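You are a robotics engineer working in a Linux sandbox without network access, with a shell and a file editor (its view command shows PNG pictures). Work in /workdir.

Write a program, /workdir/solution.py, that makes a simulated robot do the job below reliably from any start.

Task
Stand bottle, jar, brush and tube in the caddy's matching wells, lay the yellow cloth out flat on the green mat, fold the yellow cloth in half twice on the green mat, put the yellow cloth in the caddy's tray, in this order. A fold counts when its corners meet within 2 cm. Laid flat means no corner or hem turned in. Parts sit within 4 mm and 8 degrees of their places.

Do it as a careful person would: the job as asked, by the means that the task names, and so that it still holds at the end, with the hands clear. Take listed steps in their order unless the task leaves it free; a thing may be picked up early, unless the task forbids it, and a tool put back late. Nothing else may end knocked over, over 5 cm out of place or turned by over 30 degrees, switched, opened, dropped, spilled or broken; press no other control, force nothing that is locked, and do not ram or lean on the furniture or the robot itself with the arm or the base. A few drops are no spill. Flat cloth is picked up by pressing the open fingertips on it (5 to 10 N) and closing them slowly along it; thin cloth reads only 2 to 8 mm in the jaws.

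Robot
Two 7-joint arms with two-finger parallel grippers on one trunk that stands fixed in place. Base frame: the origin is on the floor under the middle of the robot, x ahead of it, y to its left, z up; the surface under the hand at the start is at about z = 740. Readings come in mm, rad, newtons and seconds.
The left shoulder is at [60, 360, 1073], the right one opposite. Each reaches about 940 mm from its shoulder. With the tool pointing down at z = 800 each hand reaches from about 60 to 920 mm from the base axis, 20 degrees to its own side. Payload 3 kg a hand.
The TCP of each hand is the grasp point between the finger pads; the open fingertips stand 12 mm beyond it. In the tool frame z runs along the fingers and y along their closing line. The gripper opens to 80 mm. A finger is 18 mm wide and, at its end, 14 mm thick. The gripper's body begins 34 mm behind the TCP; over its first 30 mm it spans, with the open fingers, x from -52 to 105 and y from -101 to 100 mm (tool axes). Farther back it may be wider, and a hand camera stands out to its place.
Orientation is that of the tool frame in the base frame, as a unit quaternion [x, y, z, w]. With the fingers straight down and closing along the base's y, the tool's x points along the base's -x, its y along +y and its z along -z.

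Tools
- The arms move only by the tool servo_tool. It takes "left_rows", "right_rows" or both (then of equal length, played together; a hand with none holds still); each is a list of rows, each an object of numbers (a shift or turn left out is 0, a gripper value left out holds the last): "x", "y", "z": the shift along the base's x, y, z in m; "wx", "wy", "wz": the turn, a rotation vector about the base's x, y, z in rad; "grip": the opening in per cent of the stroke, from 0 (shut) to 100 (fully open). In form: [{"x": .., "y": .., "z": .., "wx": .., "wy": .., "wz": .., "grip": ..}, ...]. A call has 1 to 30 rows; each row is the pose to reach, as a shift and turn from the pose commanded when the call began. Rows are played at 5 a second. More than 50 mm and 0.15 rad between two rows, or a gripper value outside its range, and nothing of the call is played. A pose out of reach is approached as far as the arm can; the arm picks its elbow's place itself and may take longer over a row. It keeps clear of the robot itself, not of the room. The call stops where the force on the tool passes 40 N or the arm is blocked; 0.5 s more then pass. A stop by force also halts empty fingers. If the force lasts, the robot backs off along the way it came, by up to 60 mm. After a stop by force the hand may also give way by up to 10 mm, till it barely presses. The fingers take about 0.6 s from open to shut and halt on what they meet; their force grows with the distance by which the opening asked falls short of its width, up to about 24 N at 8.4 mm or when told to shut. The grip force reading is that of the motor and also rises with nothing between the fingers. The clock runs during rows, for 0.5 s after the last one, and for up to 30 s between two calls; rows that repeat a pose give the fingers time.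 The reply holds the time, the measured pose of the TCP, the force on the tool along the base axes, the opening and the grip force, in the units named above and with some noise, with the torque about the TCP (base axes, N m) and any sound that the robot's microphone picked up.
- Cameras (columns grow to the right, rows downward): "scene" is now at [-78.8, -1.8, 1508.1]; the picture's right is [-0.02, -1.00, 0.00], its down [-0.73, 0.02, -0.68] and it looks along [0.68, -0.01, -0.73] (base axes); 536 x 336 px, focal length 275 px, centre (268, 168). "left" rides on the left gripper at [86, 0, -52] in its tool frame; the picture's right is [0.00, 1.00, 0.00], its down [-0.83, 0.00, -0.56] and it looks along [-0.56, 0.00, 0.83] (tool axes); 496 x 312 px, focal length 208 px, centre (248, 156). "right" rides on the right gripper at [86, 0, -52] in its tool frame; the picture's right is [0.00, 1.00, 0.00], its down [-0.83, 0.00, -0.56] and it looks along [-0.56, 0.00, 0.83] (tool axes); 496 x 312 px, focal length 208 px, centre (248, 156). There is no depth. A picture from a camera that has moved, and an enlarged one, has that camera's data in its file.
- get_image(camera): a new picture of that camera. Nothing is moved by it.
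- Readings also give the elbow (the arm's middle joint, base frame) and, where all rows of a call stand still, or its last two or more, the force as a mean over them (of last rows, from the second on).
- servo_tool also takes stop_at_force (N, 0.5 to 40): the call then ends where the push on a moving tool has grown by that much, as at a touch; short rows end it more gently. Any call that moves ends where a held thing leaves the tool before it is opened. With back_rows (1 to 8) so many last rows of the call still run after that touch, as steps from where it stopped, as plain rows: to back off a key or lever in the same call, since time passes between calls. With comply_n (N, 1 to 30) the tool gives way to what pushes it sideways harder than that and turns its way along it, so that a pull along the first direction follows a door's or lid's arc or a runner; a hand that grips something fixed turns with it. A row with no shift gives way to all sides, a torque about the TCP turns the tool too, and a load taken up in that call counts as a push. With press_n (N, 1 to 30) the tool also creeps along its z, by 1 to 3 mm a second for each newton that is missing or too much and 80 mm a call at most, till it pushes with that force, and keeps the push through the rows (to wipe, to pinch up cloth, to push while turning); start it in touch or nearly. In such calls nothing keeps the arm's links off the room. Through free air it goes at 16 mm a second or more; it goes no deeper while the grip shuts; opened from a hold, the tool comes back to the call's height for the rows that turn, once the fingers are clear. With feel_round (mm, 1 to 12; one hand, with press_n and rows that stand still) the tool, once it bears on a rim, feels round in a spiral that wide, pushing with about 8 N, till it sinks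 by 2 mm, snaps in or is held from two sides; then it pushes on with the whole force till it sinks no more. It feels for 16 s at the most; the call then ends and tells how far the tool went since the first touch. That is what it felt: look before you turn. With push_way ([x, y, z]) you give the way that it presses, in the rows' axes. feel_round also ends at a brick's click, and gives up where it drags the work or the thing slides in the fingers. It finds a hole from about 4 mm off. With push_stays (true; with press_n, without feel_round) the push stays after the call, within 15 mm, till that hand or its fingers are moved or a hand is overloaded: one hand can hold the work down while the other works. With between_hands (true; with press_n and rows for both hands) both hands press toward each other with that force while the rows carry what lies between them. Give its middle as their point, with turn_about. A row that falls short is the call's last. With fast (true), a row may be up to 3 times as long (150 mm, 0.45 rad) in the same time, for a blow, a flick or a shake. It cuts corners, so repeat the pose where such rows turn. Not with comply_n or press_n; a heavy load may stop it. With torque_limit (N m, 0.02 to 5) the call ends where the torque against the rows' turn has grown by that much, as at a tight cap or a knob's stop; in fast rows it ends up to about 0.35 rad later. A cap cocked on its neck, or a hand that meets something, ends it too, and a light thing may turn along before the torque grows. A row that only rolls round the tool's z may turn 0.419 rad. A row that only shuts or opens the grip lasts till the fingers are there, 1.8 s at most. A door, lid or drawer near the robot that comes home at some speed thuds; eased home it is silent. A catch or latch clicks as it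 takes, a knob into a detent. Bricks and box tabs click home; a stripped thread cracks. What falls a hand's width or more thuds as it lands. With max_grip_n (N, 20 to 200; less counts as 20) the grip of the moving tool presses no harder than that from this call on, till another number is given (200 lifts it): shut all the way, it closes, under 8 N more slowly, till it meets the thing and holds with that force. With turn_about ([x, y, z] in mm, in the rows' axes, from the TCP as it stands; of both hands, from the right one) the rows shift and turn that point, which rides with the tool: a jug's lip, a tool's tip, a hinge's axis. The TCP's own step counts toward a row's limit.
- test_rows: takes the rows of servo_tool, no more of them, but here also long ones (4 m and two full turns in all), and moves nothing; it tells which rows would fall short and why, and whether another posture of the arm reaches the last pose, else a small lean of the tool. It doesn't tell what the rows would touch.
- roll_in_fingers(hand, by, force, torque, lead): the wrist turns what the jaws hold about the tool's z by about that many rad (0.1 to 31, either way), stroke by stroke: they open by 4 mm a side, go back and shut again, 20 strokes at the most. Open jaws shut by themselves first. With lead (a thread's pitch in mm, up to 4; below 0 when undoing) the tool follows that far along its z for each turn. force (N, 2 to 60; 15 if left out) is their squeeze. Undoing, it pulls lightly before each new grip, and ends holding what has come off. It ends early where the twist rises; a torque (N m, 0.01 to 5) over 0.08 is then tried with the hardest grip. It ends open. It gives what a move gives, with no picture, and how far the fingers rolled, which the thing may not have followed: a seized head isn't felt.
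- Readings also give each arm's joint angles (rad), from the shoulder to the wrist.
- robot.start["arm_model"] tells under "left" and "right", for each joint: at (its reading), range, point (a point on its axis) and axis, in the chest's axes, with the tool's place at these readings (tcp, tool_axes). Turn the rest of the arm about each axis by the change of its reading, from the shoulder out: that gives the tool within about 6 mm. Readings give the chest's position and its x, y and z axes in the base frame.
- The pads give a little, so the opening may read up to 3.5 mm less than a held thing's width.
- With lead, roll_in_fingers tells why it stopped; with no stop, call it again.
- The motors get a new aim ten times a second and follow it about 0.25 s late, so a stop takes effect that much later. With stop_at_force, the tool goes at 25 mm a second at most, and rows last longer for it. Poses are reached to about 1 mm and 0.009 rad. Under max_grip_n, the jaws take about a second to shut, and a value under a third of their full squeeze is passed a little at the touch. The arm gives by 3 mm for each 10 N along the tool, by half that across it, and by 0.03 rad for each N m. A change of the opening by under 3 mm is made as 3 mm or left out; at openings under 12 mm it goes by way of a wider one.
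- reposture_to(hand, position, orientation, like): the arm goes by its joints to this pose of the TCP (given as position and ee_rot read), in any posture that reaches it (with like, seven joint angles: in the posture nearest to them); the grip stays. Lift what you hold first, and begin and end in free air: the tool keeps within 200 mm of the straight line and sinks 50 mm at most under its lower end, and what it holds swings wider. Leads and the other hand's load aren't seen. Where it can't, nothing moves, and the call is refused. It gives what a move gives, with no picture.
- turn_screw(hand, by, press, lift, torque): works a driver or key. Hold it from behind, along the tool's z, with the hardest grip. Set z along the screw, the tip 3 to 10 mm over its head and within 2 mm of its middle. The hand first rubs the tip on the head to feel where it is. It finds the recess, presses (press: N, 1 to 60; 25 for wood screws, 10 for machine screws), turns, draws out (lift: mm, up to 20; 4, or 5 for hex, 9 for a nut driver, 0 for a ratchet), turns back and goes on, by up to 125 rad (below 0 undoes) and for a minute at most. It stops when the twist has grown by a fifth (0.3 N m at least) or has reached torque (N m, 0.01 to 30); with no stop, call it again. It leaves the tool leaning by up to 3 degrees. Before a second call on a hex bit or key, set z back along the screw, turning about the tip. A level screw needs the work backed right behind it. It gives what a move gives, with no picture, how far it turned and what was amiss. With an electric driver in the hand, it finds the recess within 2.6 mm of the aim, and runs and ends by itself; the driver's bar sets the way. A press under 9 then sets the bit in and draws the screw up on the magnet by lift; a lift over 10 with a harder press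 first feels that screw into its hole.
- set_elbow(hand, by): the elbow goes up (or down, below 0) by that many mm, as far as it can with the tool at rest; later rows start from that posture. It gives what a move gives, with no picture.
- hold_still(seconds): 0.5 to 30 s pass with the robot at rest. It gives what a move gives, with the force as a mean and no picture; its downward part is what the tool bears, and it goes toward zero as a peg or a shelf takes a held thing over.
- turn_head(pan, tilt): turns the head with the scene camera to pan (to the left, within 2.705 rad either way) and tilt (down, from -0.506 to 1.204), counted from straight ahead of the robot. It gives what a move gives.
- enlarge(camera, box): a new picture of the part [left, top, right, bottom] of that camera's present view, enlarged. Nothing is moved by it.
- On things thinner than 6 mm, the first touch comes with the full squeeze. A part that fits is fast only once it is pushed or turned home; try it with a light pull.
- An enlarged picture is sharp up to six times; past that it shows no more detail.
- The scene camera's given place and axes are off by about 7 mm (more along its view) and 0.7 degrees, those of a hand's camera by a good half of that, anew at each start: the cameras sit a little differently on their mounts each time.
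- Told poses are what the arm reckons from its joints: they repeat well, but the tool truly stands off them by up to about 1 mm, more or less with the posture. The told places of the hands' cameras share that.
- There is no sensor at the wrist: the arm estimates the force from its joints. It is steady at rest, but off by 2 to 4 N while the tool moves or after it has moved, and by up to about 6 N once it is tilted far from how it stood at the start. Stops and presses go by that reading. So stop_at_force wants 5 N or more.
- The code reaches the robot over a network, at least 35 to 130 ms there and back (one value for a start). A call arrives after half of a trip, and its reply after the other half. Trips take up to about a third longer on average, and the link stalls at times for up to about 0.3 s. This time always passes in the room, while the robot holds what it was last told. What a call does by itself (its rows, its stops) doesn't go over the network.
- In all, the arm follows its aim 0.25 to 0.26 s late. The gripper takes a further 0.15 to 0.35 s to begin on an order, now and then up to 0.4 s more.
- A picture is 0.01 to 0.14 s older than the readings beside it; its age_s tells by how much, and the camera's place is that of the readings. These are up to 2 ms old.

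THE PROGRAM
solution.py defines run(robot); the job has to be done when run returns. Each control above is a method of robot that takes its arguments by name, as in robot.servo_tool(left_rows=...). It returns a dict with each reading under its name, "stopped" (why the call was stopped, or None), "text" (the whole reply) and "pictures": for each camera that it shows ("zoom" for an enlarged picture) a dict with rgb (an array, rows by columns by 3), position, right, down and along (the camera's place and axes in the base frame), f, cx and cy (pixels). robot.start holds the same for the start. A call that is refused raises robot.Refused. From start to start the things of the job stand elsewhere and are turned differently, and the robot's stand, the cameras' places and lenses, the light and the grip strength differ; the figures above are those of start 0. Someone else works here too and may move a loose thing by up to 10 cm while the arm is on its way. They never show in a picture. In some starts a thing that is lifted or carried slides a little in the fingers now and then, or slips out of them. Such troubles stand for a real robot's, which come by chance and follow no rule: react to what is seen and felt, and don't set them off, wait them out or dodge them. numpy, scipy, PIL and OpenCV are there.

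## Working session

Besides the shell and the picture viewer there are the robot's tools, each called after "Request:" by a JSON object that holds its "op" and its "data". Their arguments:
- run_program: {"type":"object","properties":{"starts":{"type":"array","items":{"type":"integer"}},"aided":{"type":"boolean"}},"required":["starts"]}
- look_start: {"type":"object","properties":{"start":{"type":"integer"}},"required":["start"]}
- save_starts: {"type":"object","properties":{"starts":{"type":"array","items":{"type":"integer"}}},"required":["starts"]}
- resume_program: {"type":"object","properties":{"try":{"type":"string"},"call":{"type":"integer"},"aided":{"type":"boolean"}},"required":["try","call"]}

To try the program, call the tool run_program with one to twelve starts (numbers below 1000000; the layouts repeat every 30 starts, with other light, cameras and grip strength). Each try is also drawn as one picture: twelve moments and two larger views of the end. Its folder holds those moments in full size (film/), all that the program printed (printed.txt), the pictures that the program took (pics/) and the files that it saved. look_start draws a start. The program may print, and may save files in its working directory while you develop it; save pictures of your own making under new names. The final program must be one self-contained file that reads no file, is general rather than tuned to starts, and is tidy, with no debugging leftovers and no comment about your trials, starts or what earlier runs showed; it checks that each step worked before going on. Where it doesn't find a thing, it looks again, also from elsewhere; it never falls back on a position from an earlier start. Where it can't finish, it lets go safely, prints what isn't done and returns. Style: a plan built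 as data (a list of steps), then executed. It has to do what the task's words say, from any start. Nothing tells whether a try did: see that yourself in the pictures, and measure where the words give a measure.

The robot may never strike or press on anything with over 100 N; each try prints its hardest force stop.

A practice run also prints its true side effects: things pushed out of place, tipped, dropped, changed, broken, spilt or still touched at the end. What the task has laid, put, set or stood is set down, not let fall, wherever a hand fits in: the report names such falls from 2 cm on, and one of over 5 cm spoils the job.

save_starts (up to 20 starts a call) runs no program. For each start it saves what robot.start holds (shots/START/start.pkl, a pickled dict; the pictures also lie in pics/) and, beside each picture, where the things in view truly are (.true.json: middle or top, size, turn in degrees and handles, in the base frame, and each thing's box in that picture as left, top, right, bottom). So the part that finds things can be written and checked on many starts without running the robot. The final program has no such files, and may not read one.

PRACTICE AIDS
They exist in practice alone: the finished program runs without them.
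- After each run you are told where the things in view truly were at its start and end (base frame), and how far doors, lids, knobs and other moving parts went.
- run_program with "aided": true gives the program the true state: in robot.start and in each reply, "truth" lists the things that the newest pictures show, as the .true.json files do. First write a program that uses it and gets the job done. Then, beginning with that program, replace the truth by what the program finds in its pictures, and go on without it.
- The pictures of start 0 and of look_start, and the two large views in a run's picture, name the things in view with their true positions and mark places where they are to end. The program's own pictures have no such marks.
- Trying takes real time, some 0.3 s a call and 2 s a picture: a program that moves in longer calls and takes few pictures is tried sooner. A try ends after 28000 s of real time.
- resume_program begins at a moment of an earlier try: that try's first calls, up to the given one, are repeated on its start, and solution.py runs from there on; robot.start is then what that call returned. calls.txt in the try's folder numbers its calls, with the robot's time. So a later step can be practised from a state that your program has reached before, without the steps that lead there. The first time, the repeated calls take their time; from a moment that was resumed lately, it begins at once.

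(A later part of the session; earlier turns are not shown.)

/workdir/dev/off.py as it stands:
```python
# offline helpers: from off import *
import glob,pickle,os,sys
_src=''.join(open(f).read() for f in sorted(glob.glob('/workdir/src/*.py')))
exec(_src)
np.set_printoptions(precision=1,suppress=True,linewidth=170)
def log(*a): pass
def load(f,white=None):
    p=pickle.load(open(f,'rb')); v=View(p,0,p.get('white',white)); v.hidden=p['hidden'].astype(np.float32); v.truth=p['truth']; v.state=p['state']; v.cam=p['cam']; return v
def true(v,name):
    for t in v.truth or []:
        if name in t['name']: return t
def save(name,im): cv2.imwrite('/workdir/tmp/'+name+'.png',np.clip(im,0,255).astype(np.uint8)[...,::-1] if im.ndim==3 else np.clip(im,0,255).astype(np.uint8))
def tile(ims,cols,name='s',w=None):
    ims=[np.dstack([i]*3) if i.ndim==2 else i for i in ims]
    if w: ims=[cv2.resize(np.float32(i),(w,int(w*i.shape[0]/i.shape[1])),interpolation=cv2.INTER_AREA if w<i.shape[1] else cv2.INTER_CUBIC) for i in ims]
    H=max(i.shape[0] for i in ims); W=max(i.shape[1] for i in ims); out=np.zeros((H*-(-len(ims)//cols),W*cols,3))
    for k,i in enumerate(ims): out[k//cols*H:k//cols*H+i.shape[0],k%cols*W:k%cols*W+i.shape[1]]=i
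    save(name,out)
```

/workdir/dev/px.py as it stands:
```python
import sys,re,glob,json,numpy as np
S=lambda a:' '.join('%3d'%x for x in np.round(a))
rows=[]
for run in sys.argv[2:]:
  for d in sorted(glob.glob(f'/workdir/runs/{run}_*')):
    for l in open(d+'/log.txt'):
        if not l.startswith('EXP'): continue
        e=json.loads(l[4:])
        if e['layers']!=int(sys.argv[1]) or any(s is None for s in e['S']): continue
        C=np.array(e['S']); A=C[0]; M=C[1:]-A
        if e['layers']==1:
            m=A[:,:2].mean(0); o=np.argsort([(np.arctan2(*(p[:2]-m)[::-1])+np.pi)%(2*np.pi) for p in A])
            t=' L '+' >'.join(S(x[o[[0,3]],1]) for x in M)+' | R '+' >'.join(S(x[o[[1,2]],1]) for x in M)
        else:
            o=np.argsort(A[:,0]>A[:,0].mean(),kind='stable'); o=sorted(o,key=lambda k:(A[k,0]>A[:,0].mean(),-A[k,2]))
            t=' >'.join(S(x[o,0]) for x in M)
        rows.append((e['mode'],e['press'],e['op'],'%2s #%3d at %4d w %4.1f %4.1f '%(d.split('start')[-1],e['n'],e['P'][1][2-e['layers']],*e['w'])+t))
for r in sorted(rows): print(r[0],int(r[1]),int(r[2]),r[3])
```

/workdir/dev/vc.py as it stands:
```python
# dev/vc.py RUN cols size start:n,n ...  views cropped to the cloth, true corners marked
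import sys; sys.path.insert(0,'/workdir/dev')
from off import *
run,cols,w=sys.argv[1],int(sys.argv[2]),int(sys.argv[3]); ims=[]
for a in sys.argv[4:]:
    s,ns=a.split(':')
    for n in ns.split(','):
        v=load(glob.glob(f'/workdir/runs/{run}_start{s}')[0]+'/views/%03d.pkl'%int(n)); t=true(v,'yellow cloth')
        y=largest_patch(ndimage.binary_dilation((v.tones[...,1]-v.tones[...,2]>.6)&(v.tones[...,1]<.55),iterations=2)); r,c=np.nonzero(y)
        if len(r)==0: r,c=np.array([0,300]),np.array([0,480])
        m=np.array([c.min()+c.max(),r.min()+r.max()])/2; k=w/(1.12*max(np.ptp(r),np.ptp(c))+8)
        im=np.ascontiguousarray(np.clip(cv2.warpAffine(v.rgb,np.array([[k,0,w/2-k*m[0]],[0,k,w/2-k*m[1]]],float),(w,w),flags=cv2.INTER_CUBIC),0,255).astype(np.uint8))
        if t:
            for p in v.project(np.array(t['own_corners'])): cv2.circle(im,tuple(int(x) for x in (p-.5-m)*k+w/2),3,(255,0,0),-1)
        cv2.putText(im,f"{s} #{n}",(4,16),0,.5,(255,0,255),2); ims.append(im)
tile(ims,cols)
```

```bash
cd /workdir; cat runs/046*/printed.txt
```

```text
0 3.0 a [(10.7, 0.2), (11.3, 21.6)] [21.0, -24.0, 21.0, -20.0] stopped in row 10 (right hand): the held thing left the tool; the commanded pose is now the measured one
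0 3.0 9.4 [(8.8, 1.9), (12.4, 11.4)] [23.0, -25.0, 21.0, -19.0] 
0 3.0 6.2 [(6.5, 0.1), (11.3, 20.1)] [43.0, -25.0, 22.0, -18.0] 
0 3.0 3.0 [(3.8, 3.1), (11.3, 19.7)] [54.0, -28.0, 21.0, -18.0] stopped in row 2 (left hand): the held thing left the tool; the commanded pose is now the measured one
0 3.0 up [(3.8, 2.3), (11.3, 20.5)] [43.0, -39.0, 28.0, -30.0] 
0 3.0 flat [(65.5, 0.0), (65.9, 0.0)] [8.0, -32.0, -6.0, -5.0] 
-85 2.0 a [(11.8, 12.3), (10.7, 0.9)] [19.0, 3.0, 28.0, -16.0] 
-85 2.0 8.4 [(11.8, 11.8), (7.6, 0.1)] [18.0, 3.0, 30.0, -18.0] 
-85 2.0 5.2 [(5.5, 0.3), (6.1, 0.3)] [17.0, 3.0, 32.0, -20.0] stopped in row 2 (left hand): the held thing left the tool; the commanded pose is now the measured one
-85 2.0 2.0 [(3.1, 3.3), (3.1, 3.1)] [18.0, 4.0, 35.0, -20.0] 
-85 2.0 up [(3.1, 3.2), (3.1, 3.4)] [21.0, 3.0, 36.0, -25.0] 
-85 2.0 flat [(66.1, 0.0), (65.5, 0.1)] [-4.0, 4.0, 0.0, -23.0] 
-42 1.0 a [(9.9, 0.8), (11.5, 4.9)] [21.0, -3.0, 22.0, -7.0] 
-42 1.0 7.4 [(4.2, 1.7), (5.9, 1.8)] [24.0, -4.0, 21.0, -14.0] stopped in row 1 (right hand): the held thing left the tool; the commanded pose is now the measured one
-42 1.0 4.2 [(4.6, 0.0), (4.4, 0.6)] [24.0, -4.0, 23.0, -19.0] 
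-42 1.0 1.0 [(3.1, 22.9), (2.7, 23.1)] [24.0, -3.0, 23.0, -20.0] 
-42 1.0 up [(3.1, 22.9), (2.7, 22.6)] [38.0, -11.0, 35.0, -25.0] 
-42 1.0 flat [(65.7, 0.0), (66.4, 0.1)] [-8.0, 4.0, -10.0, 8.0] 
0 2.5 a [(10.1, 0.1), (10.5, 18.8)] [17.0, -18.0, 22.0, -19.0] stopped in row 10 (right hand): the held thing left the tool; the commanded pose is now the measured one
0 2.5 8.9 [(8.0, 0.8), (11.1, 7.9)] [18.0, -18.0, 23.0, -18.0] 
0 2.5 5.7 [(6.1, 0.0), (5.7, 0.1)] [16.0, -19.0, 22.0, -19.0] stopped in row 2 (right hand): the held thing left the tool; the commanded pose is now the measured one
0 2.5 2.5 [(4.2, 5.9), (2.7, 17.6)] [18.0, -20.0, 22.0, -19.0] 
0 2.5 up [(4.2, 5.4), (2.7, 17.1)] [26.0, -30.0, 28.0, -30.0] 
0 2.5 flat [(65.7, 0.1), (66.4, 0.0)] [-11.0, 9.0, -3.0, -6.0] 
-85 1.5 a [(10.3, 2.1), (12.6, 0.5)] [21.0, -24.0, 24.0, -16.0] 
-85 1.5 7.9 [(8.0, 0.0), (7.8, 0.1)] [23.0, -28.0, 27.0, -20.0] 
-85 1.5 4.7 [(4.0, 2.1), (4.2, 0.1)] [24.0, -30.0, 29.0, -20.0] 
-85 1.5 1.5 [(3.1, 22.2), (2.7, 23.5)] [25.0, -30.0, 29.0, -20.0] 
-85 1.5 up [(3.1, 23.2), (2.7, 22.7)] [41.0, -36.0, 50.0, -28.0] 
-85 1.5 flat [(65.7, 0.1), (65.9, 0.1)] [-5.0, -35.0, -4.0, -27.0] 
```

```bash
cd /workdir
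python dev/vc.py 044 5 380 17:70,71,82 2:108,109,120 9:106,107,118 24:116,117,128 13:91,92,103
```

```text
(no output)
```

View /workdir/tmp/s.png

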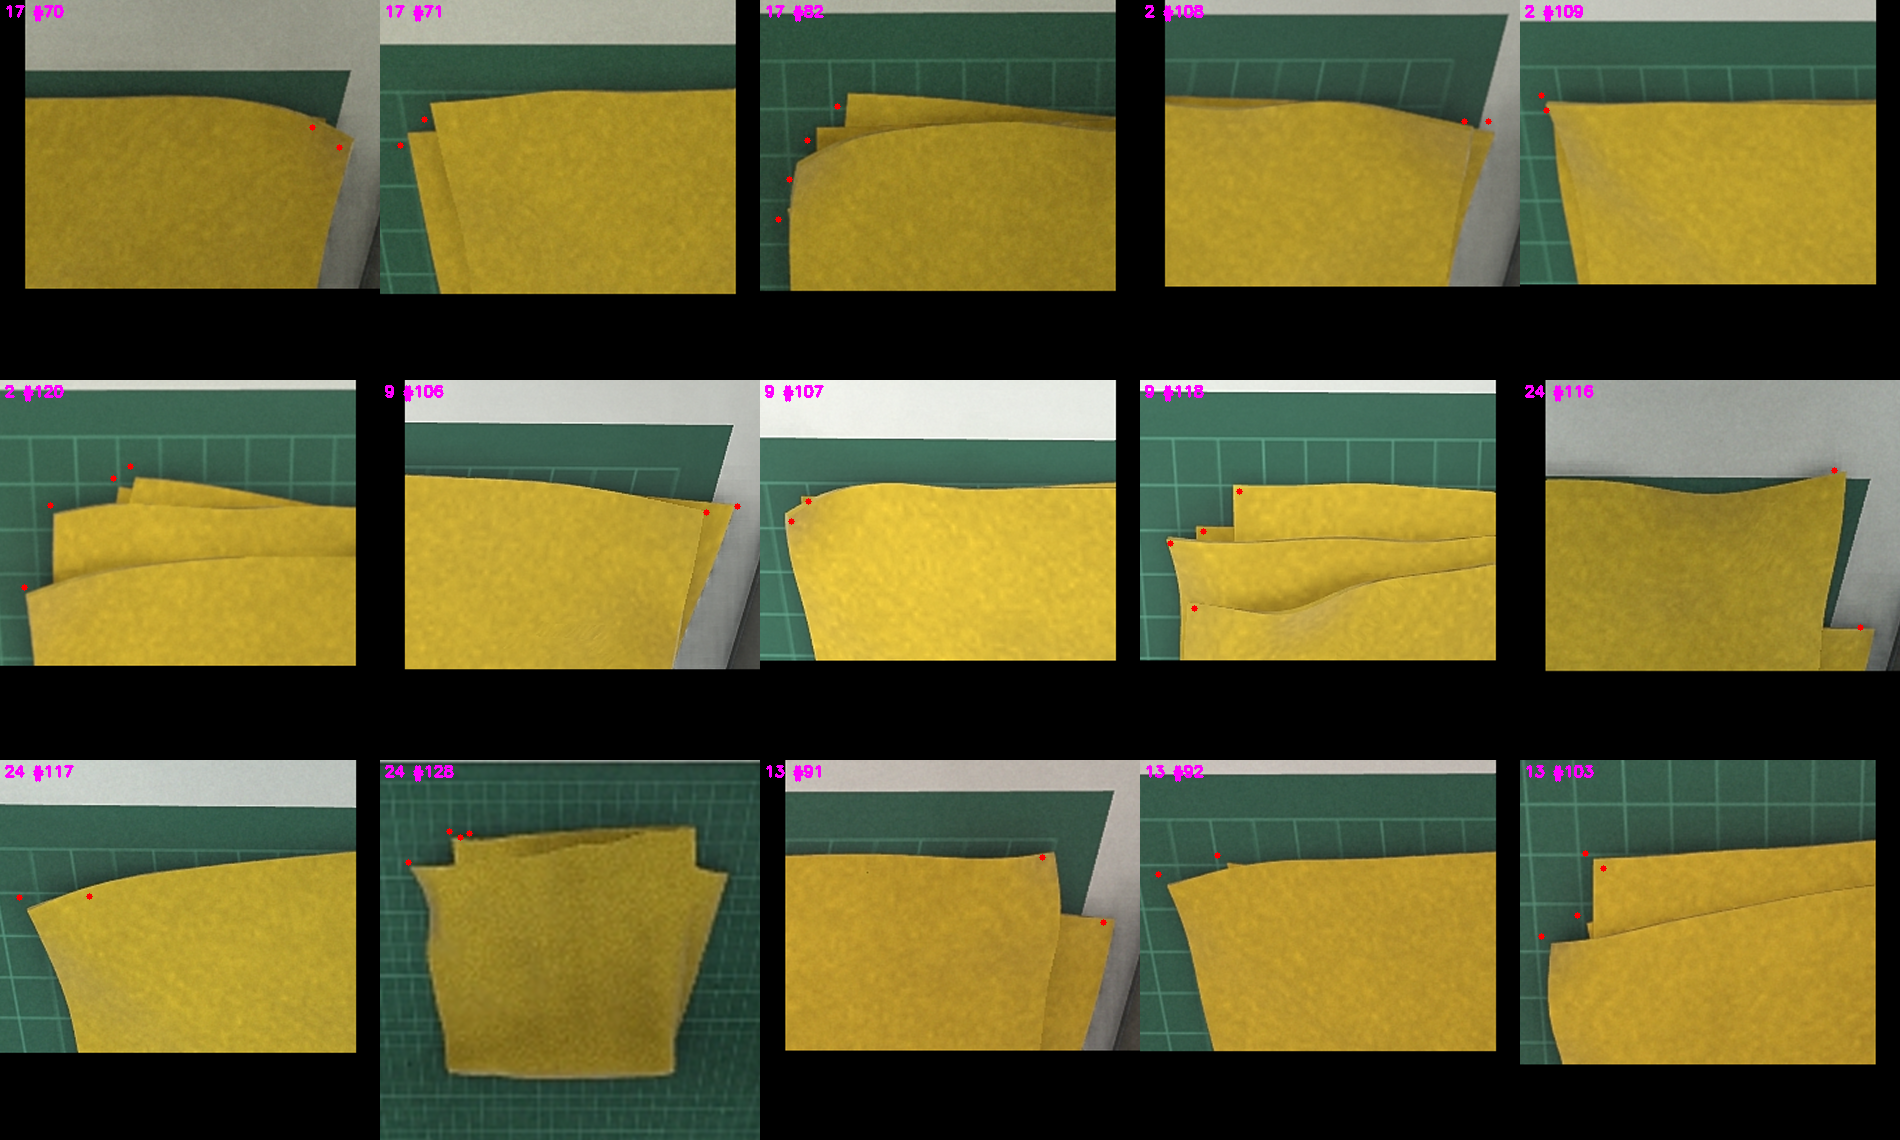

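```bash
cd /workdir; wc -l src/*.py; cat src/10_base.py
```

```text
  381 src/10_base.py
  307 src/20_see.py
  396 src/30_items.py
  157 src/40_shape.py
  286 src/50_hold.py
  331 src/60_fold.py
   69 src/90_run.py
 1927 total
"""Stands four things in a caddy's wells, then spreads a cloth on a mat, folds it twice and lays it in the tray.

Lengths are in mm and angles in rad, in the base frame. A pose is (x, y, z, lean x, lean y, yaw): the fingers
point down, are turned by the yaw (0: closing along y, camera towards the robot) and then lean that way.
"""
from contextlib import suppress
from dataclasses import dataclass, replace
from functools import cached_property, partial
from itertools import islice, product
from typing import Callable

import cv2
import numpy as np
from scipy import ndimage, optimize
from scipy.spatial.transform import Rotation

LEFT, RIGHT = "left", "right"
HANDS = (LEFT, RIGHT)
OTHER = {LEFT: RIGHT, RIGHT: LEFT}
UP = np.array([0.0, 0.0, 1.0])
TABLE = 740.0
FINGERTIP = 12.0
STROKE = 80.0
SHOULDER = {LEFT: np.array([60.0, 360.0, 1073.0]), RIGHT: np.array([60.0, -360.0, 1073.0])}
PARKING = {LEFT: (450.0, 400.0, 1050.0), RIGHT: (480.0, -450.0, 1050.0)}
YAW_RANGE = {LEFT: (-3.45, 1.9), RIGHT: (-1.9, 3.45)}
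FINGERS_DOWN = Rotation.from_quat([0, 1, 0, 0])


class Setback(Exception):
    """A step went otherwise than meant; it may be tried again."""


# ---------------------------------------------------------------- geometry

def unit(vector):
    return np.asarray(vector, float) / (np.linalg.norm(vector, axis=-1, keepdims=True) + 1e-9)


def heading(vector):
    return float(np.arctan2(vector[1], vector[0]))


def towards(angle):
    return np.array([np.cos(angle), np.sin(angle), 0.0])


def wrapped(angle):
    return (angle + np.pi) % (2 * np.pi) - np.pi


def level(point, z):
    return np.array([point[0], point[1], z], float)


def apart(a, b):
    """The distance of two points as seen from above."""
    return float(np.hypot(a[0] - b[0], a[1] - b[1]))


def pose(point, yaw, lean=0.0, lean_heading=0.0):
    return np.r_[point, lean * towards(lean_heading)[:2], yaw]


def shifted(p, shift):
    return np.r_[p[:3] + shift, p[3:]]


def rotation(p):
    return Rotation.from_rotvec([p[4], -p[3], 0]) * Rotation.from_euler("z", p[5]) * FINGERS_DOWN


def bearing(hand, point):
    return heading(np.asarray(point)[:2] - SHOULDER[hand][:2])


def within_reach(hand, p, spare=19.0):
    """The wrist lies 207 mm behind the TCP and 88 mm to its side, at most 719 mm from the shoulder."""
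    axis = rotation(p).apply(UP)
    arm = p[:3] - 207 * axis - SHOULDER[hand]
    along = arm @ axis
    return np.hypot(np.linalg.norm(arm - along * axis) - 88, along) < 719 - spare


def reaching(hand, p):
    """The pose, with the fingers leant away from the shoulder as little as the arm needs to get there."""
    for lean in np.arange(0, 1.2, 0.03):
        leant = p + pose(np.zeros(3), 0.0, lean, bearing(hand, p))
        if within_reach(hand, leant):
            return leant
    raise Setback(f"a place is beyond the reach of the {hand} hand")


def yaw_choices(hand, point, yaw, period=2 * np.pi):
    """The turns that equal the yaw up to the period and that the wrist can make at this point."""
    low, high = bearing(hand, point) + np.array(YAW_RANGE[hand])
    return [y for y in yaw + period * np.arange(-5, 6) if low <= y <= high]


@dataclass
class Frame:
    """A level frame: u runs along its heading, v to the left of that, heights count from the table."""
    origin: np.ndarray
    angle: float

    @property
    def u(self):
        return towards(self.angle)

    @property
    def v(self):
        return towards(self.angle + np.pi / 2)

    def at(self, u, v, height=0.0):
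        u, v, height = (np.asarray(a, float)[..., None] for a in (u, v, height))
        return level(self.origin, TABLE) + u * self.u + v * self.v + height * UP

    def local(self, point):
        offset = np.asarray(point)[..., :2] - self.origin[:2]
        return np.stack([offset @ self.u[:2], offset @ self.v[:2]], -1)


# ---------------------------------------------------------------- arms

class Arms:
    """Moves the hands along paths of poses and keeps the newest readings."""

    def __init__(self, robot):
        self.robot = robot
        self.readings = robot.start
        self.yaw = {hand: 0.0 for hand in HANDS}
        self.grip_limit = 200

    def position(self, hand):
        return np.array(self.readings[f"{hand}_position"], float)

    def rotation(self, hand):
        return Rotation.from_quat(self.readings[f"{hand}_ee_rot"])

    def width(self, hand):
        return self.readings[f"{hand}_gripper_width"]

    def squeeze(self, hand):
        return self.readings[f"{hand}_grip_force"]

    def force(self, hand):
        return np.array(self.readings[f"{hand}_wrist_force"], float)

    def height(self, hand):
        return self.position(hand)[2] - TABLE

    def span(self):
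        return apart(*map(self.position, HANDS))

    def holds(self, hand):
        return self.width(hand) > 0.7 and self.squeeze(hand) > 2

    def pose(self, hand):
        axis = self.rotation(hand).apply(UP)
        p = pose(self.position(hand), 0.0, np.arccos(np.clip(-axis[2], -1, 1)), heading(axis))
        upright = Rotation.from_rotvec([-p[4], p[3], 0]) * self.rotation(hand) * FINGERS_DOWN.inv()
        p[5] = self.yaw[hand] + wrapped(upright.as_rotvec()[2] - self.yaw[hand])
        return p

    def play(self, rows, **options):
        """One call of servo_tool; gives the reason of a stop, or None."""
        self.readings = self.robot.servo_tool(**{f"{hand}_rows": r for hand, r in rows.items()}, **options)
        trace(self, rows, options)  #D
        return self.readings["stopped"]

    def jaws(self, openings, **options):
        """Goes through the openings (mm; one or a list for each hand) without moving the arms."""
        return self.play({hand: [{"grip": float(100 * w / STROKE)} for w in np.atleast_1d(widths)]
                          for hand, widths in openings.items()}, **options)

    def rest(self, seconds):
        self.readings = self.robot.hold_still(seconds=seconds)

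    def is_twisted(self, hand):
        """Whether the upper arm or the forearm has rolled far from the plain posture."""
        angles = self.readings[f"{hand}_joint angles"]
        return abs(angles[2]) > 0.45 or abs(angles[4]) > 1.5

    def reposture(self, hand, p):
        """Takes an arm to a pose by its joints, in the plain posture if there is one. Only in free air."""
        plain = [bearing(hand, p), 0.0, 0.0, 2.1, 0.0, 1.0, float(bearing(hand, p) - p[5])]
        with suppress(self.robot.Refused):
            self.readings = self.robot.reposture_to(hand=hand, position=p[:3].tolist(),
                                                    orientation=rotation(p).as_quat().tolist(), like=plain)
            self.yaw[hand] = p[5]
        log(" unwound", hand, self.readings["time"], np.array(self.readings[f"{hand}_joint angles"]))  #D

    def unwind(self, hand):
        if self.is_twisted(hand):
            self.reposture(hand, self.pose(hand))

    def move(self, paths, step=45.0, gently=False, dwell=0, opening=None, may_stop=False, **options):
        """Leads each hand through its poses, by at most step mm a row. Gives the reason of a stop, or None."""
        ways = {hand: np.vstack([self.pose(hand), np.atleast_2d(path)]) for hand, path in paths.items()}
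        costs = np.max([[self._rows_needed(a, b, step) for a, b in zip(way, way[1:])] for way in ways.values()], 0)
        marks = np.r_[0, np.cumsum(costs)]
        count = int(np.ceil(marks[-1])) + (3 if gently else 0)
        speeds = np.minimum(np.minimum(np.arange(count) + 1, count - np.arange(count)), 4 if gently else 1)
        times = marks[-1] * np.r_[0, np.cumsum(speeds) / speeds.sum(), [1] * dwell]
        samples = {hand: np.stack([np.interp(times, marks, column) for column in way.T], 1)
                   for hand, way in ways.items()}
        return self.follow(samples, opening, may_stop, **options)

    def follow(self, samples, opening=None, may_stop=False, **options):
        """Plays one row for each pose but the first, which is where the hand stands."""
        for first in range(0, max(map(len, samples.values())) - 1, 30):
            parts = {hand: np.array(poses[first:first + 31]) for hand, poses in samples.items()}
            stop = self.play({hand: [self._row(poses[0], p, (opening or {}).get(hand)) for p in poses[1:]]
                              for hand, poses in parts.items()}, **options)
            for hand, poses in parts.items():
                self._follow_yaw(hand, poses)
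            if stop and may_stop:
                return stop
            if stop or not all(self._is_at(hand, poses[-1]) for hand, poses in parts.items()):
                raise Setback(stop or "an arm fell short of its aim")
        return None

    def shift(self, hands, shift, **options):
        return self.move({hand: shifted(self.pose(hand), shift) for hand in hands}, **options)

    def _is_at(self, hand, p):
        turn = (self.rotation(hand) * rotation(p).inv()).magnitude()
        return np.linalg.norm(self.position(hand) - p[:3]) < 12 and turn < 0.1

    def _follow_yaw(self, hand, poses):
        misfits = [np.linalg.norm(p[:3] - self.position(hand))
                   + 300 * (self.rotation(hand) * rotation(p).inv()).magnitude() for p in poses]
        self.yaw[hand] = poses[int(np.argmin(misfits)), 5]

    @staticmethod
    def _rows_needed(a, b, step):
        turn = 20 * max((rotation(p + (b - a) / 20) * rotation(p).inv()).magnitude() for p in (a, (a + b) / 2, b))
        return max(np.linalg.norm(b[:3] - a[:3]) / step, turn / 0.14, 1e-3)

    @staticmethod
    def _row(start, p, opening):
        change = np.r_[(p[:3] - start[:3]) / 1000, (rotation(p) * rotation(start).inv()).as_rotvec()]
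        row = dict(zip(("x", "y", "z", "wx", "wy", "wz"), map(float, change)))
        if opening is not None:
            row["grip"] = float(100 * opening / STROKE)
        return row


# ---------------------------------------------------------------- pictures

class View:
    """A picture with its camera."""

    def __init__(self, picture, shift=0.0, white=None):
        self.rgb = np.asarray(picture["rgb"], np.float32)
        self.white = self._brightest_tone() if white is None else white
        self.position = np.array(picture["position"], float) + shift
        self.axes = np.array([picture["right"], picture["down"], picture["along"]], float)
        self.focal = picture["f"]
        self.centre = np.array([picture["cx"], picture["cy"]], float)
        self.hidden = np.zeros(self.rgb.shape[:2], np.float32)

    def _brightest_tone(self):
        light = self.rgb.sum(2)
        low, high = np.percentile(light, [85, 97])
        return np.median(self.rgb[(light >= low) & (light <= high)], 0)

    @cached_property
    def tones(self):
        """Logarithms, against white, of each pixel's lightness, of red over green and of blue over green."""
        r, g, b = np.moveaxis(np.log((cv2.GaussianBlur(self.rgb, (0, 0), 0.6) + 6) / (self.white + 6)), -1, 0)
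        return np.dstack([(r + g + b) / 3, r - g, b - g]).astype(np.float32)

    def likeness(self, tone):
        """How well each pixel fits a tone, from 0 to 1."""
        shaded, lit, spread = np.array(tone, np.float32)
        offset, way = (self.tones - shaded) / spread, (lit - shaded) / spread
        nearest = np.clip(offset @ way / (way @ way), 0, 1)[..., None] * way
        return np.exp(-0.5 * ((offset - nearest) ** 2).sum(2))

    def project(self, points):
        seen = (np.asarray(points, float) - self.position) @ self.axes.T
        return self.centre + self.focal * seen[..., :2] / np.maximum(seen[..., 2:], 1.0)

    def rays(self, pixels):
        slopes = (np.asarray(pixels, float) - self.centre) / self.focal
        return np.concatenate([slopes, np.ones_like(slopes[..., :1])], -1) @ self.axes

    def on_level(self, pixels, z):
        rays = self.rays(pixels)
        return self.position + rays * (z - self.position[2]) / rays[..., 2:]

    def sample(self, image, points, outside=0.0):
        """The image's values where a grid of points shows in it."""
        pixels = (self.project(points) - 0.5).astype(np.float32)
        return cv2.remap(image, pixels[..., 0], pixels[..., 1], cv2.INTER_LINEAR, borderValue=(outside,) * 4)

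    def hide(self, points):
        """Marks what lies behind the hull of the points as not shown."""
        if ((points - self.position) @ self.axes[2]).min() > 20:
            cv2.fillConvexPoly(self.hidden, cv2.convexHull(self.project(points).astype(np.int32)), 1.0)

    def shows(self, points):
        return self.sample(self.hidden, points, outside=1.0) < 0.01


class Grid:
    """A square raster in a level frame, for pictures that are redrawn as seen from straight above."""

    def __init__(self, frame, half, cell):
        self.frame, self.cell = frame, cell
        self.steps = np.arange(-half, half + cell / 2, cell)

    def points(self, height):
        return self.frame.at(*np.meshgrid(self.steps, self.steps), height)

    def place(self, column_row, height=0.0):
        u, v = np.moveaxis(self.steps[0] + self.cell * np.asarray(column_row, float), -1, 0)
        return self.frame.at(u, v, height)


class Cameras:
    """Takes pictures, and corrects each hand camera's place by where it sees the finger pads."""

    PADS_APART = 94.0
    PADS_MIDDLE = np.array([-2.6, 0.2, 3.6])

    def __init__(self, arms):
        self.arms = arms
        self.error = {hand: np.zeros(3) for hand in HANDS}
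        self.white = {}

    def look(self, camera, around=None):
        """A picture; enlarged to the given points, if there are any."""
        shift = self.arms.rotation(camera).apply(self.error[camera]) if camera in HANDS else 0.0
        view = View(self.arms.robot.get_image(camera=camera)["pictures"][camera], shift, self.white.get(camera))
        if around is not None:
            pixels, size = view.project(around), view.rgb.shape[1::-1]
            box = np.r_[np.clip(pixels.min(0), 0, np.subtract(size, 20)), np.clip(pixels.max(0), 20, size)]
            reply = self.arms.robot.enlarge(camera=camera, box=[int(b) for b in box])
            view = View(reply["pictures"]["zoom"], shift, view.white)
        for hand in HANDS:
            self._hide_fingers(view, hand)
        keep(self.arms, camera, view)  #D
        return view

    def calibrate(self, hand):
        """The jaws have to be open, before a ground that is lighter than the pads, with the table in view."""
        self.error[hand] = np.zeros(3)
        self.white.pop(hand, None)
        view = self.look(hand)
        light = cv2.GaussianBlur(view.rgb.max(2), (0, 0), 0.7)
        middles, areas = [], []
        for left, right in ((95, 200), (296, 400)):
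            part = light[190:305, left:right]
            dark = ndimage.binary_opening(part < 1.3 * np.percentile(part, 5) + 22, np.ones((3, 3)))
            rows, columns = np.nonzero(largest_patch(dark))
            middles.append([columns.mean() + left + 0.5, rows.mean() + 190.5])
            areas.append(len(rows))
        rays = view.rays(middles)
        seen = view.position + rays.mean(0) * self.PADS_APART / np.linalg.norm(rays[0] - rays[1])
        error = self.PADS_MIDDLE - self.arms.rotation(hand).inv().apply(seen - self.arms.position(hand))
        shapes = np.array(areas) / (middles[1][0] - middles[0][0]) ** 2
        log("error", hand, error, shapes * 1000)  #D
        if np.linalg.norm(error) > 22 or shapes.min() < 0.034 or shapes.max() > 0.05:
            raise Setback(f"the {hand} camera does not show the finger pads clearly")
        self.error[hand], self.white[hand] = error, view.white

    def _hide_fingers(self, view, hand):
        gap = self.arms.width(hand) / 2
        for side in (-1, 1):
            tip = [(x, side * (gap + y), FINGERTIP + 2) for x in (-11, 11) for y in (-2, 17)]
            root = [(x, side * (gap + y), -30) for x in (-20, 24) for y in (-2, 40)]
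            view.hide(self.arms.position(hand) + self.arms.rotation(hand).apply(tip + root))


def largest_patch(mask):
    labels, count = ndimage.label(mask)
    return labels == 1 + np.argmax(np.bincount(labels.ravel(), minlength=2)[1:]) if count else mask
```

```bash
cd /workdir; cat src/50_hold.py
```

```text
# ---------------------------------------------------------------- holding the cloth

AHEAD, LEFTWARD = towards(0.0), towards(np.pi / 2)
SINGLE_PLEAT, DOUBLE_PLEAT = (0.7, 2.8), (2.8, 5.5)
STROKE_PRESS, STROKE_LIFT, STROKE_OPENING, ANCHOR_SINK = 6.0, 0.5, 44.0, 4.0
ASTRIDE = Grasp(np.pi / 4, 21.5, (21.5, 21.5), 40.0, (0.12, 0.12))
CURTAIN = replace(ASTRIDE, slant=0.58)
LONG_CREASE = Grasp(0.0, 16.0, (-3.5, 0.0), 50.0, (0.0, 0.0))
SHORT_CREASE = Grasp(0.0, 13.0, (-1.5, -1.5), 70.0, (0.1, 0.36), (0.12, 0.05), widths=DOUBLE_PLEAT)


def edge_between(corners):
    return Frame(corners[LEFT], heading(corners[RIGHT] - corners[LEFT]))


def abreast(frame, span, profile):
    """Ways for both hands, on either side of the frame's origin, through (v, height) pairs."""
    return {hand: [frame.at(SIDEWAYS[hand] * span / 2, v, height) for v, height in profile] for hand in HANDS}


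def arc(start, end, height):
    """Stations from one frame to another."""
    turn = wrapped(end.angle - start.angle)
    return [(Frame(start.origin + t * (end.origin - start.origin), start.angle + t * turn), height)
            for t in np.linspace(0, 1, 7)]


class Holding:
    """Pinches the cloth up from the table, carries it and lets it go."""

    def __init__(self, bench):
        self.bench, self.arms, self.cameras = bench, bench.arms, bench.cameras
        self.held = {}

    def look(self, hand, near, half, cell=1.0):
        view = self.cameras.look(hand)
        true_cloth(self.bench.mat, sys._getframe(1).f_code.co_name.strip("<>"))  #D
        return Silhouette(view, near, half, cell)

    def fitted(self, hand, pinch, beside=None, origin=None):
        """The pinch, turned and leant as little as it takes to get there from the origin, clear of all; or None."""
        changes = [(askew, lean) for askew in (0.0, 0.25, -0.25, 0.5, -0.5)
                   for lean in (pinch.lean, 0.0, 0.12, -0.12, 0.24, -0.24, 0.33, -0.36, -0.5)]
        way = [pinch.point] if origin is None else np.linspace(pinch.point, origin, 6)
        for askew, lean in sorted(changes, key=lambda change: 1.5 * abs(change[0]) + abs(change[1] - pinch.lean)):
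            for yaw in yaw_choices(hand, pinch.point, pinch.yaw + askew):
                choice = replace(pinch, yaw=yaw, lean=lean)
                if all(self._is_feasible(hand, replace(choice, point=point), beside) for point in way):
                    return choice
        return None

    def _is_feasible(self, hand, pinch, beside):
        body, fingers = hand_points(pinch.pose(14), pinch.opening)
        return (within_reach(hand, pinch.pose(14), 4) and self.bench.room(np.vstack([body, fingers])) > 8
                and self.bench.mat.local(pinch.point)[1] > -self.bench.mat_half[1]
                and (beside is None or min(gap_between({hand: pinch.pose(h), OTHER[hand]: beside}) for h in (14, 62)) > 12))

    def pinch(self, pinches, press=10.0):
        """Presses the open fingertips on the cloth and closes them along it. Gives the hands that caught nothing."""
        self._press(pinches, press)
        return self._shut(pinches, press)

    def scoop(self, pinches, press=6.0):
        """The same, but the inner finger stays where it is, and the outer one comes to it."""
        self._press(pinches, press)
        self._slide_outer_fingers(pinches, lambda p: np.linspace(p.opening, 12, 8), press)
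        self.cameras.look("scene"); true_cloth(self.bench.mat, "scooped")  #D
        return self._shut(pinches, press)

    def _slide_outer_fingers(self, pinches, widths, press):
        rows = {hand: [dict(zip("xyz", map(float, (width - self.arms.width(hand)) / 2000 * p.outward)),
                            grip=float(100 * width / STROKE)) for width in widths(p)] for hand, p in pinches.items()}
        self.arms.play(rows, press_n=press)

    def _press(self, pinches, press):
        openings = {hand: p.opening for hand, p in pinches.items()}
        self.arms.move({hand: p.pose(42) for hand, p in pinches.items()}, step=20, opening=openings)
        self.arms.move({hand: p.pose(22) for hand, p in pinches.items()}, step=5, stop_at_force=15, may_stop=True)
        self.arms.jaws({hand: [opening] * 6 for hand, opening in openings.items()}, press_n=press)

    def _shut(self, pinches, press):
        zs = [self.arms.height(hand) for hand in pinches]  #D
        self.arms.jaws({hand: [0, 0] for hand in pinches}, press_n=press, max_grip_n=20)
        self.arms.shift(pinches, 10 * UP, step=5, may_stop=True)
        self.arms.jaws({hand: [0, 0] for hand in pinches}, max_grip_n=200)
        self.cameras.look("scene"); true_cloth(self.bench.mat, "pinched")  #D
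        for z, (hand, p) in zip(zs, pinches.items()): log(" pinch", hand, self.arms.readings["time"], self.bench.mat.local(p.point), p.opening, "lean", p.lean, "z", z, "w", self.arms.width(hand), self.arms.squeeze(hand), "OK" if self.arms.holds(hand) else "MISS")  #D
        self.held.update({hand: p for hand, p in pinches.items() if self.arms.holds(hand)})
        return [hand for hand in pinches if hand not in self.held]

    def stroke(self, hand, line, start, end, anchors):
        """One hand holds the cloth down at one of the anchors, while the other strokes along a frame's u."""
        outward = SIDEWAYS[hand] * line.u
        ends = (Pinch(line.at(u, 0), line.v, STROKE_OPENING, heading(-outward)) for u in np.linspace(end, start, 12)[:6])
        last = next(filter(None, (self.fitted(hand, pinch, origin=line.at(start, 0)) for pinch in ends)), None)
        if last is None:
            log(" no stroke", hand)  #D
            return
        first = replace(last, point=line.at(start, 0))
        anchor = self._anchor(OTHER[hand], anchors, heading(outward), first.pose(22))
        log(" stroke", hand, self.bench.mat.local(first.point), self.bench.mat.local(last.point), round(abs(end - start)), round(first.lean, 2), anchor is not None and self.bench.mat.local(anchor), anchor is not None and anchor[3:5] * 10)  #D
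        if anchor is None:
            return
        poses, openings = {hand: first.pose(22), OTHER[hand]: anchor}, {hand: STROKE_OPENING, OTHER[hand]: 0}
        self.bench.travel({h: shifted(p, 25 * UP) for h, p in poses.items()}, openings)
        self.arms.move(poses, step=8, stop_at_force=15, may_stop=True)
        self.arms.jaws({h: [opening] * 6 for h, opening in openings.items()}, press_n=STROKE_PRESS)
        self.arms.shift([OTHER[hand]], -ANCHOR_SINK * UP, may_stop=True)
        self.arms.shift([hand], last.point - first.point + STROKE_LIFT * UP, step=8, stop_at_force=22, may_stop=True)
        log("  stroked", *[(self.bench.mat.local(self.arms.position(h)).round().tolist(), round(float(self.arms.height(h)), 1), self.arms.force(h).tolist()) for h in poses])  #D
        self.arms.shift(HANDS, 40 * UP, step=20)
        self.cameras.look("scene"); true_cloth(self.bench.mat, "stroked")  #D

    def _anchor(self, hand, points, yaw, beside):
        """The pose of a hand whose shut fingers hold down one of the points, clear of the other hand; or None."""
        for point, lean, turn in product(points, (0.2, 0.36), (0.0, 0.4, -0.4)):
            for choice in yaw_choices(hand, point, yaw + turn):
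                with suppress(Setback):
                    p = reaching(hand, pose(level(point, TABLE + 22), choice, lean, yaw))
                    if (np.hypot(*p[3:5]) < 0.55 and gap_between({hand: p, OTHER[hand]: beside}) > 12
                            and self.bench.room(np.vstack(hand_points(shifted(p, -8 * UP), 0))) > 8):
                        return p
        return None

    def take_tip(self, hand, near, direction):
        """Pinches astride the tip that points that way, further in after each miss."""
        pinch = Pinch(near, direction, STROKE, heading(-direction))
        for attempt in range(3):
            for height, half in ((150, 200), (70, 90))[min(attempt, 1):]:
                self.bench.travel({hand: reaching(hand, pinch.pose(height))})
                cloth = self.look(hand, pinch.point, half)
                pinch = cloth.corner_pinch(cloth.tip(direction), 40 + 6 * attempt, 10 + 3 * attempt)
                log(" tip", self.bench.mat.local(pinch.point), round(np.degrees(heading(pinch.outward))), round(apart(pinch.point, self.arms.position(OTHER[hand]))))  #D
                pinch = self.fitted(hand, pinch, beside=self.arms.pose(OTHER[hand]))
                if pinch is None:
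                    raise Setback("a tip of the cloth lies out of reach")
            if not self.pinch({hand: pinch}):
                return
        raise Setback("a tip of the cloth could not be pinched up")

    def fitted_together(self, pinches):
        pinches = dict(pinches)
        for hand in pinches:
            beside = pinches[OTHER[hand]].pose(14) if OTHER[hand] in pinches else self.arms.pose(OTHER[hand])
            pinches[hand] = self.fitted(hand, pinches[hand], beside)
            if pinches[hand] is None:
                raise Setback("the cloth lies out of reach")
        return pinches

    def take(self, pinches, height, aim, pinch=None, widths=(0, STROKE)):
        """Hovers over the pinches, aims each anew from its picture and pinches; again unless the pleat has such a width."""
        for attempt in range(4):
            hovering = {hand: reaching(hand, p.pose(height)) for hand, p in self.fitted_together(pinches).items()}
            self.bench.travel(hovering, dict.fromkeys(pinches, 60))
            aimed = {hand: aim(hand, p, attempt) for hand, p in pinches.items()}
            if any(apart(aimed[hand].point, pinches[hand].point) > 35 for hand in aimed):
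                raise Setback("the cloth is no longer where it lay")
            (pinch or self.pinch)(self.fitted_together(aimed))
            untidy = [hand for hand in aimed if hand in self.held and not widths[0] < self.arms.width(hand) < widths[1]]
            if untidy:
                log("ACT untidy")  #D
                self.unpinch(untidy)
            pinches = {hand: p for hand, p in aimed.items() if hand not in self.held}
            if not pinches:
                return
        raise Setback("the cloth could not be pinched up")

    def take_edge(self, corners):
        """Pinches astride both corners of an edge."""
        edge = edge_between(corners)

        def aim(hand, pinch, attempt):
            corner = self.look(hand, pinch.point + 30 * pinch.outward, 70, 0.5).corner(-edge.v, SIDEWAYS[hand] * edge.u)
            return ASTRIDE.pinch(hand, edge, corner, 3 * attempt)

        self.take({hand: ASTRIDE.pinch(hand, edge, corner) for hand, corner in corners.items()}, 62, aim)

    def holding_pose(self, hand, point):
        return reaching(hand, self.held[hand].pose(point[2] - TABLE, point))

    def carry(self, ways, step=40.0):
        """Leads the holding hands through points."""
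        self.arms.move({hand: [self.holding_pose(hand, point) for point in way] for hand, way in ways.items()},
                       step=step, gently=True)
        self.check_hold()

    def check_hold(self):
        if not all(self.arms.holds(hand) for hand in self.held):
            raise Setback("the cloth slipped out of the fingers")

    def lead(self, stations, span, step=35.0, grasp=CURTAIN):
        """Leads the edge that both hands hold through stations: each a frame at the edge's middle and a height."""
        paths = {hand: [] for hand in HANDS}
        for edge, height in stations:
            for hand, (point,) in abreast(edge, span, [(0, height)]).items():
                held, aim = self.held[hand], grasp.pinch(hand, edge, point)
                held.yaw, held.lean, held.outward = held.yaw + wrapped(aim.yaw - held.yaw), aim.lean, aim.outward
                paths[hand].append(self.holding_pose(hand, point))
        self.arms.move(paths, step=step, gently=True)
        self.check_hold()

    def held_edge(self):
        """The frame at the middle between the hands."""
        ends = {hand: self.arms.position(hand) for hand in HANDS}
        return Frame((ends[LEFT] + ends[RIGHT]) / 2, edge_between(ends).angle)

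    def swing_round(self, frame):
        """Lifts the edge that both hands hold and swings it round till it lies along the frame's u."""
        edge = self.held_edge()
        self.lead(arc(Frame(edge.at(0, 50), edge.angle), frame, 300), np.clip(self.arms.span(), 185, 220))

    def stretch(self, most):
        """Draws the right hand away from the left till the cloth is taut, and gives their distance."""
        away = unit(level(self.arms.position(RIGHT) - self.arms.position(LEFT), 0))
        farthest = reaching(RIGHT, shifted(self.arms.pose(RIGHT), (most - self.arms.span()) * away))
        self.arms.move({RIGHT: farthest}, step=5, stop_at_force=6, may_stop=True)
        log(" stretch", self.arms.readings["time"], self.arms.span())  #D
        self.check_hold()
        return self.arms.span()

    def flick(self, ways):
        """Goes through the points row by row, quickly and without turning the hands, so that the cloth swings."""
        samples = {}
        for hand, way in ways.items():
            farthest = max(way, key=lambda point: apart(point, SHOULDER[hand]))
            samples[hand] = [np.r_[point, self.holding_pose(hand, farthest)[3:]] for point in way]
        self.arms.move({hand: poses[0] for hand, poses in samples.items()}, step=25, gently=True)
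        self.arms.rest(2.0)
        self.cameras.look("scene"); true_cloth(self.bench.mat, "preflick"); swing_test(self, samples)  #D
        self.arms.follow(samples, fast=True)
        self.check_hold()

    def unpinch(self, hands=HANDS, press=6.0):
        """Sets the fingertips down and spreads the pleats out flat again, outwards, as the jaws open."""
        pinches = {hand: self.held.pop(hand) for hand in hands}
        self.arms.jaws({hand: [0] * 6 for hand in hands}, press_n=press)
        self._slide_outer_fingers(pinches, lambda p: np.linspace(13, min(p.opening + 4, STROKE), 8), press)
        self.arms.shift(hands, 45 * UP, step=15)

    def wipe_off(self, direction, widest=40):
        """Opens the jaws and goes on, so that the rear finger lays the pleat over."""
        for way, rise, opening in ((6, 0, 16), (12, 2, widest), (4 + widest / 2, 8, widest)):
            ends = {hand: self.arms.position(hand) + way * direction + rise * UP for hand in self.held}
            self.arms.move({hand: self.holding_pose(hand, end) for hand, end in ends.items()},
                           step=8, opening=dict.fromkeys(ends, opening))
        self.arms.shift(self.held, 45 * UP, step=15)
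        self.held = {}

    def release(self, *hands):
        self.arms.jaws(dict.fromkeys(hands, 24))
        self.held = {hand: pinch for hand, pinch in self.held.items() if hand not in hands}

    def let_go(self):
        """Puts down on the mat what the hands still hold, and takes them aside."""
        self.held = {hand: pinch for hand, pinch in self.held.items() if self.arms.holds(hand)}
        if self.held and not all(self._is_low_over_mat(hand) for hand in self.held):
            self._bring_over_mat(RIGHT if RIGHT in self.held else LEFT)
        if self.held:
            hands = list(self.held)
            with suppress(Setback):
                self.arms.shift(hands, (min(map(self.arms.height, hands)) - 30) * -UP, step=5, stop_at_force=10)
            self.release(*hands)
            self._rise(hands)
        self.bench.park(*HANDS)

    def _rise(self, hands):
        """Goes straight up, so that cloth which clings to a finger falls back where it lay."""
        with suppress(Setback):
            self.arms.move({hand: reaching(hand, shifted(self.arms.pose(hand), 330 * UP)) for hand in hands}, dwell=4)

    def _is_low_over_mat(self, hand):
        return self.arms.height(hand) < 70 and self.bench.is_over_mat(self.arms.position(hand))

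    def _bring_over_mat(self, hand):
        mat = self.bench.mat
        if OTHER[hand] in self.held:
            self.release(OTHER[hand])
        with suppress(Setback):
            self.bench.park(OTHER[hand])
        for attempt in range(3):
            with suppress(Setback):
                self.held[hand].lean = 0.0
                self.carry({hand: [level(self.arms.position(hand), TABLE + 380 - 60 * attempt), mat.at(-130, 50, 330)]})
                self.carry({hand: [mat.at(-150, 10, 200), mat.at(-190, -90, 50)]})
            if self._is_low_over_mat(hand) or not self.arms.holds(hand):
                return
```

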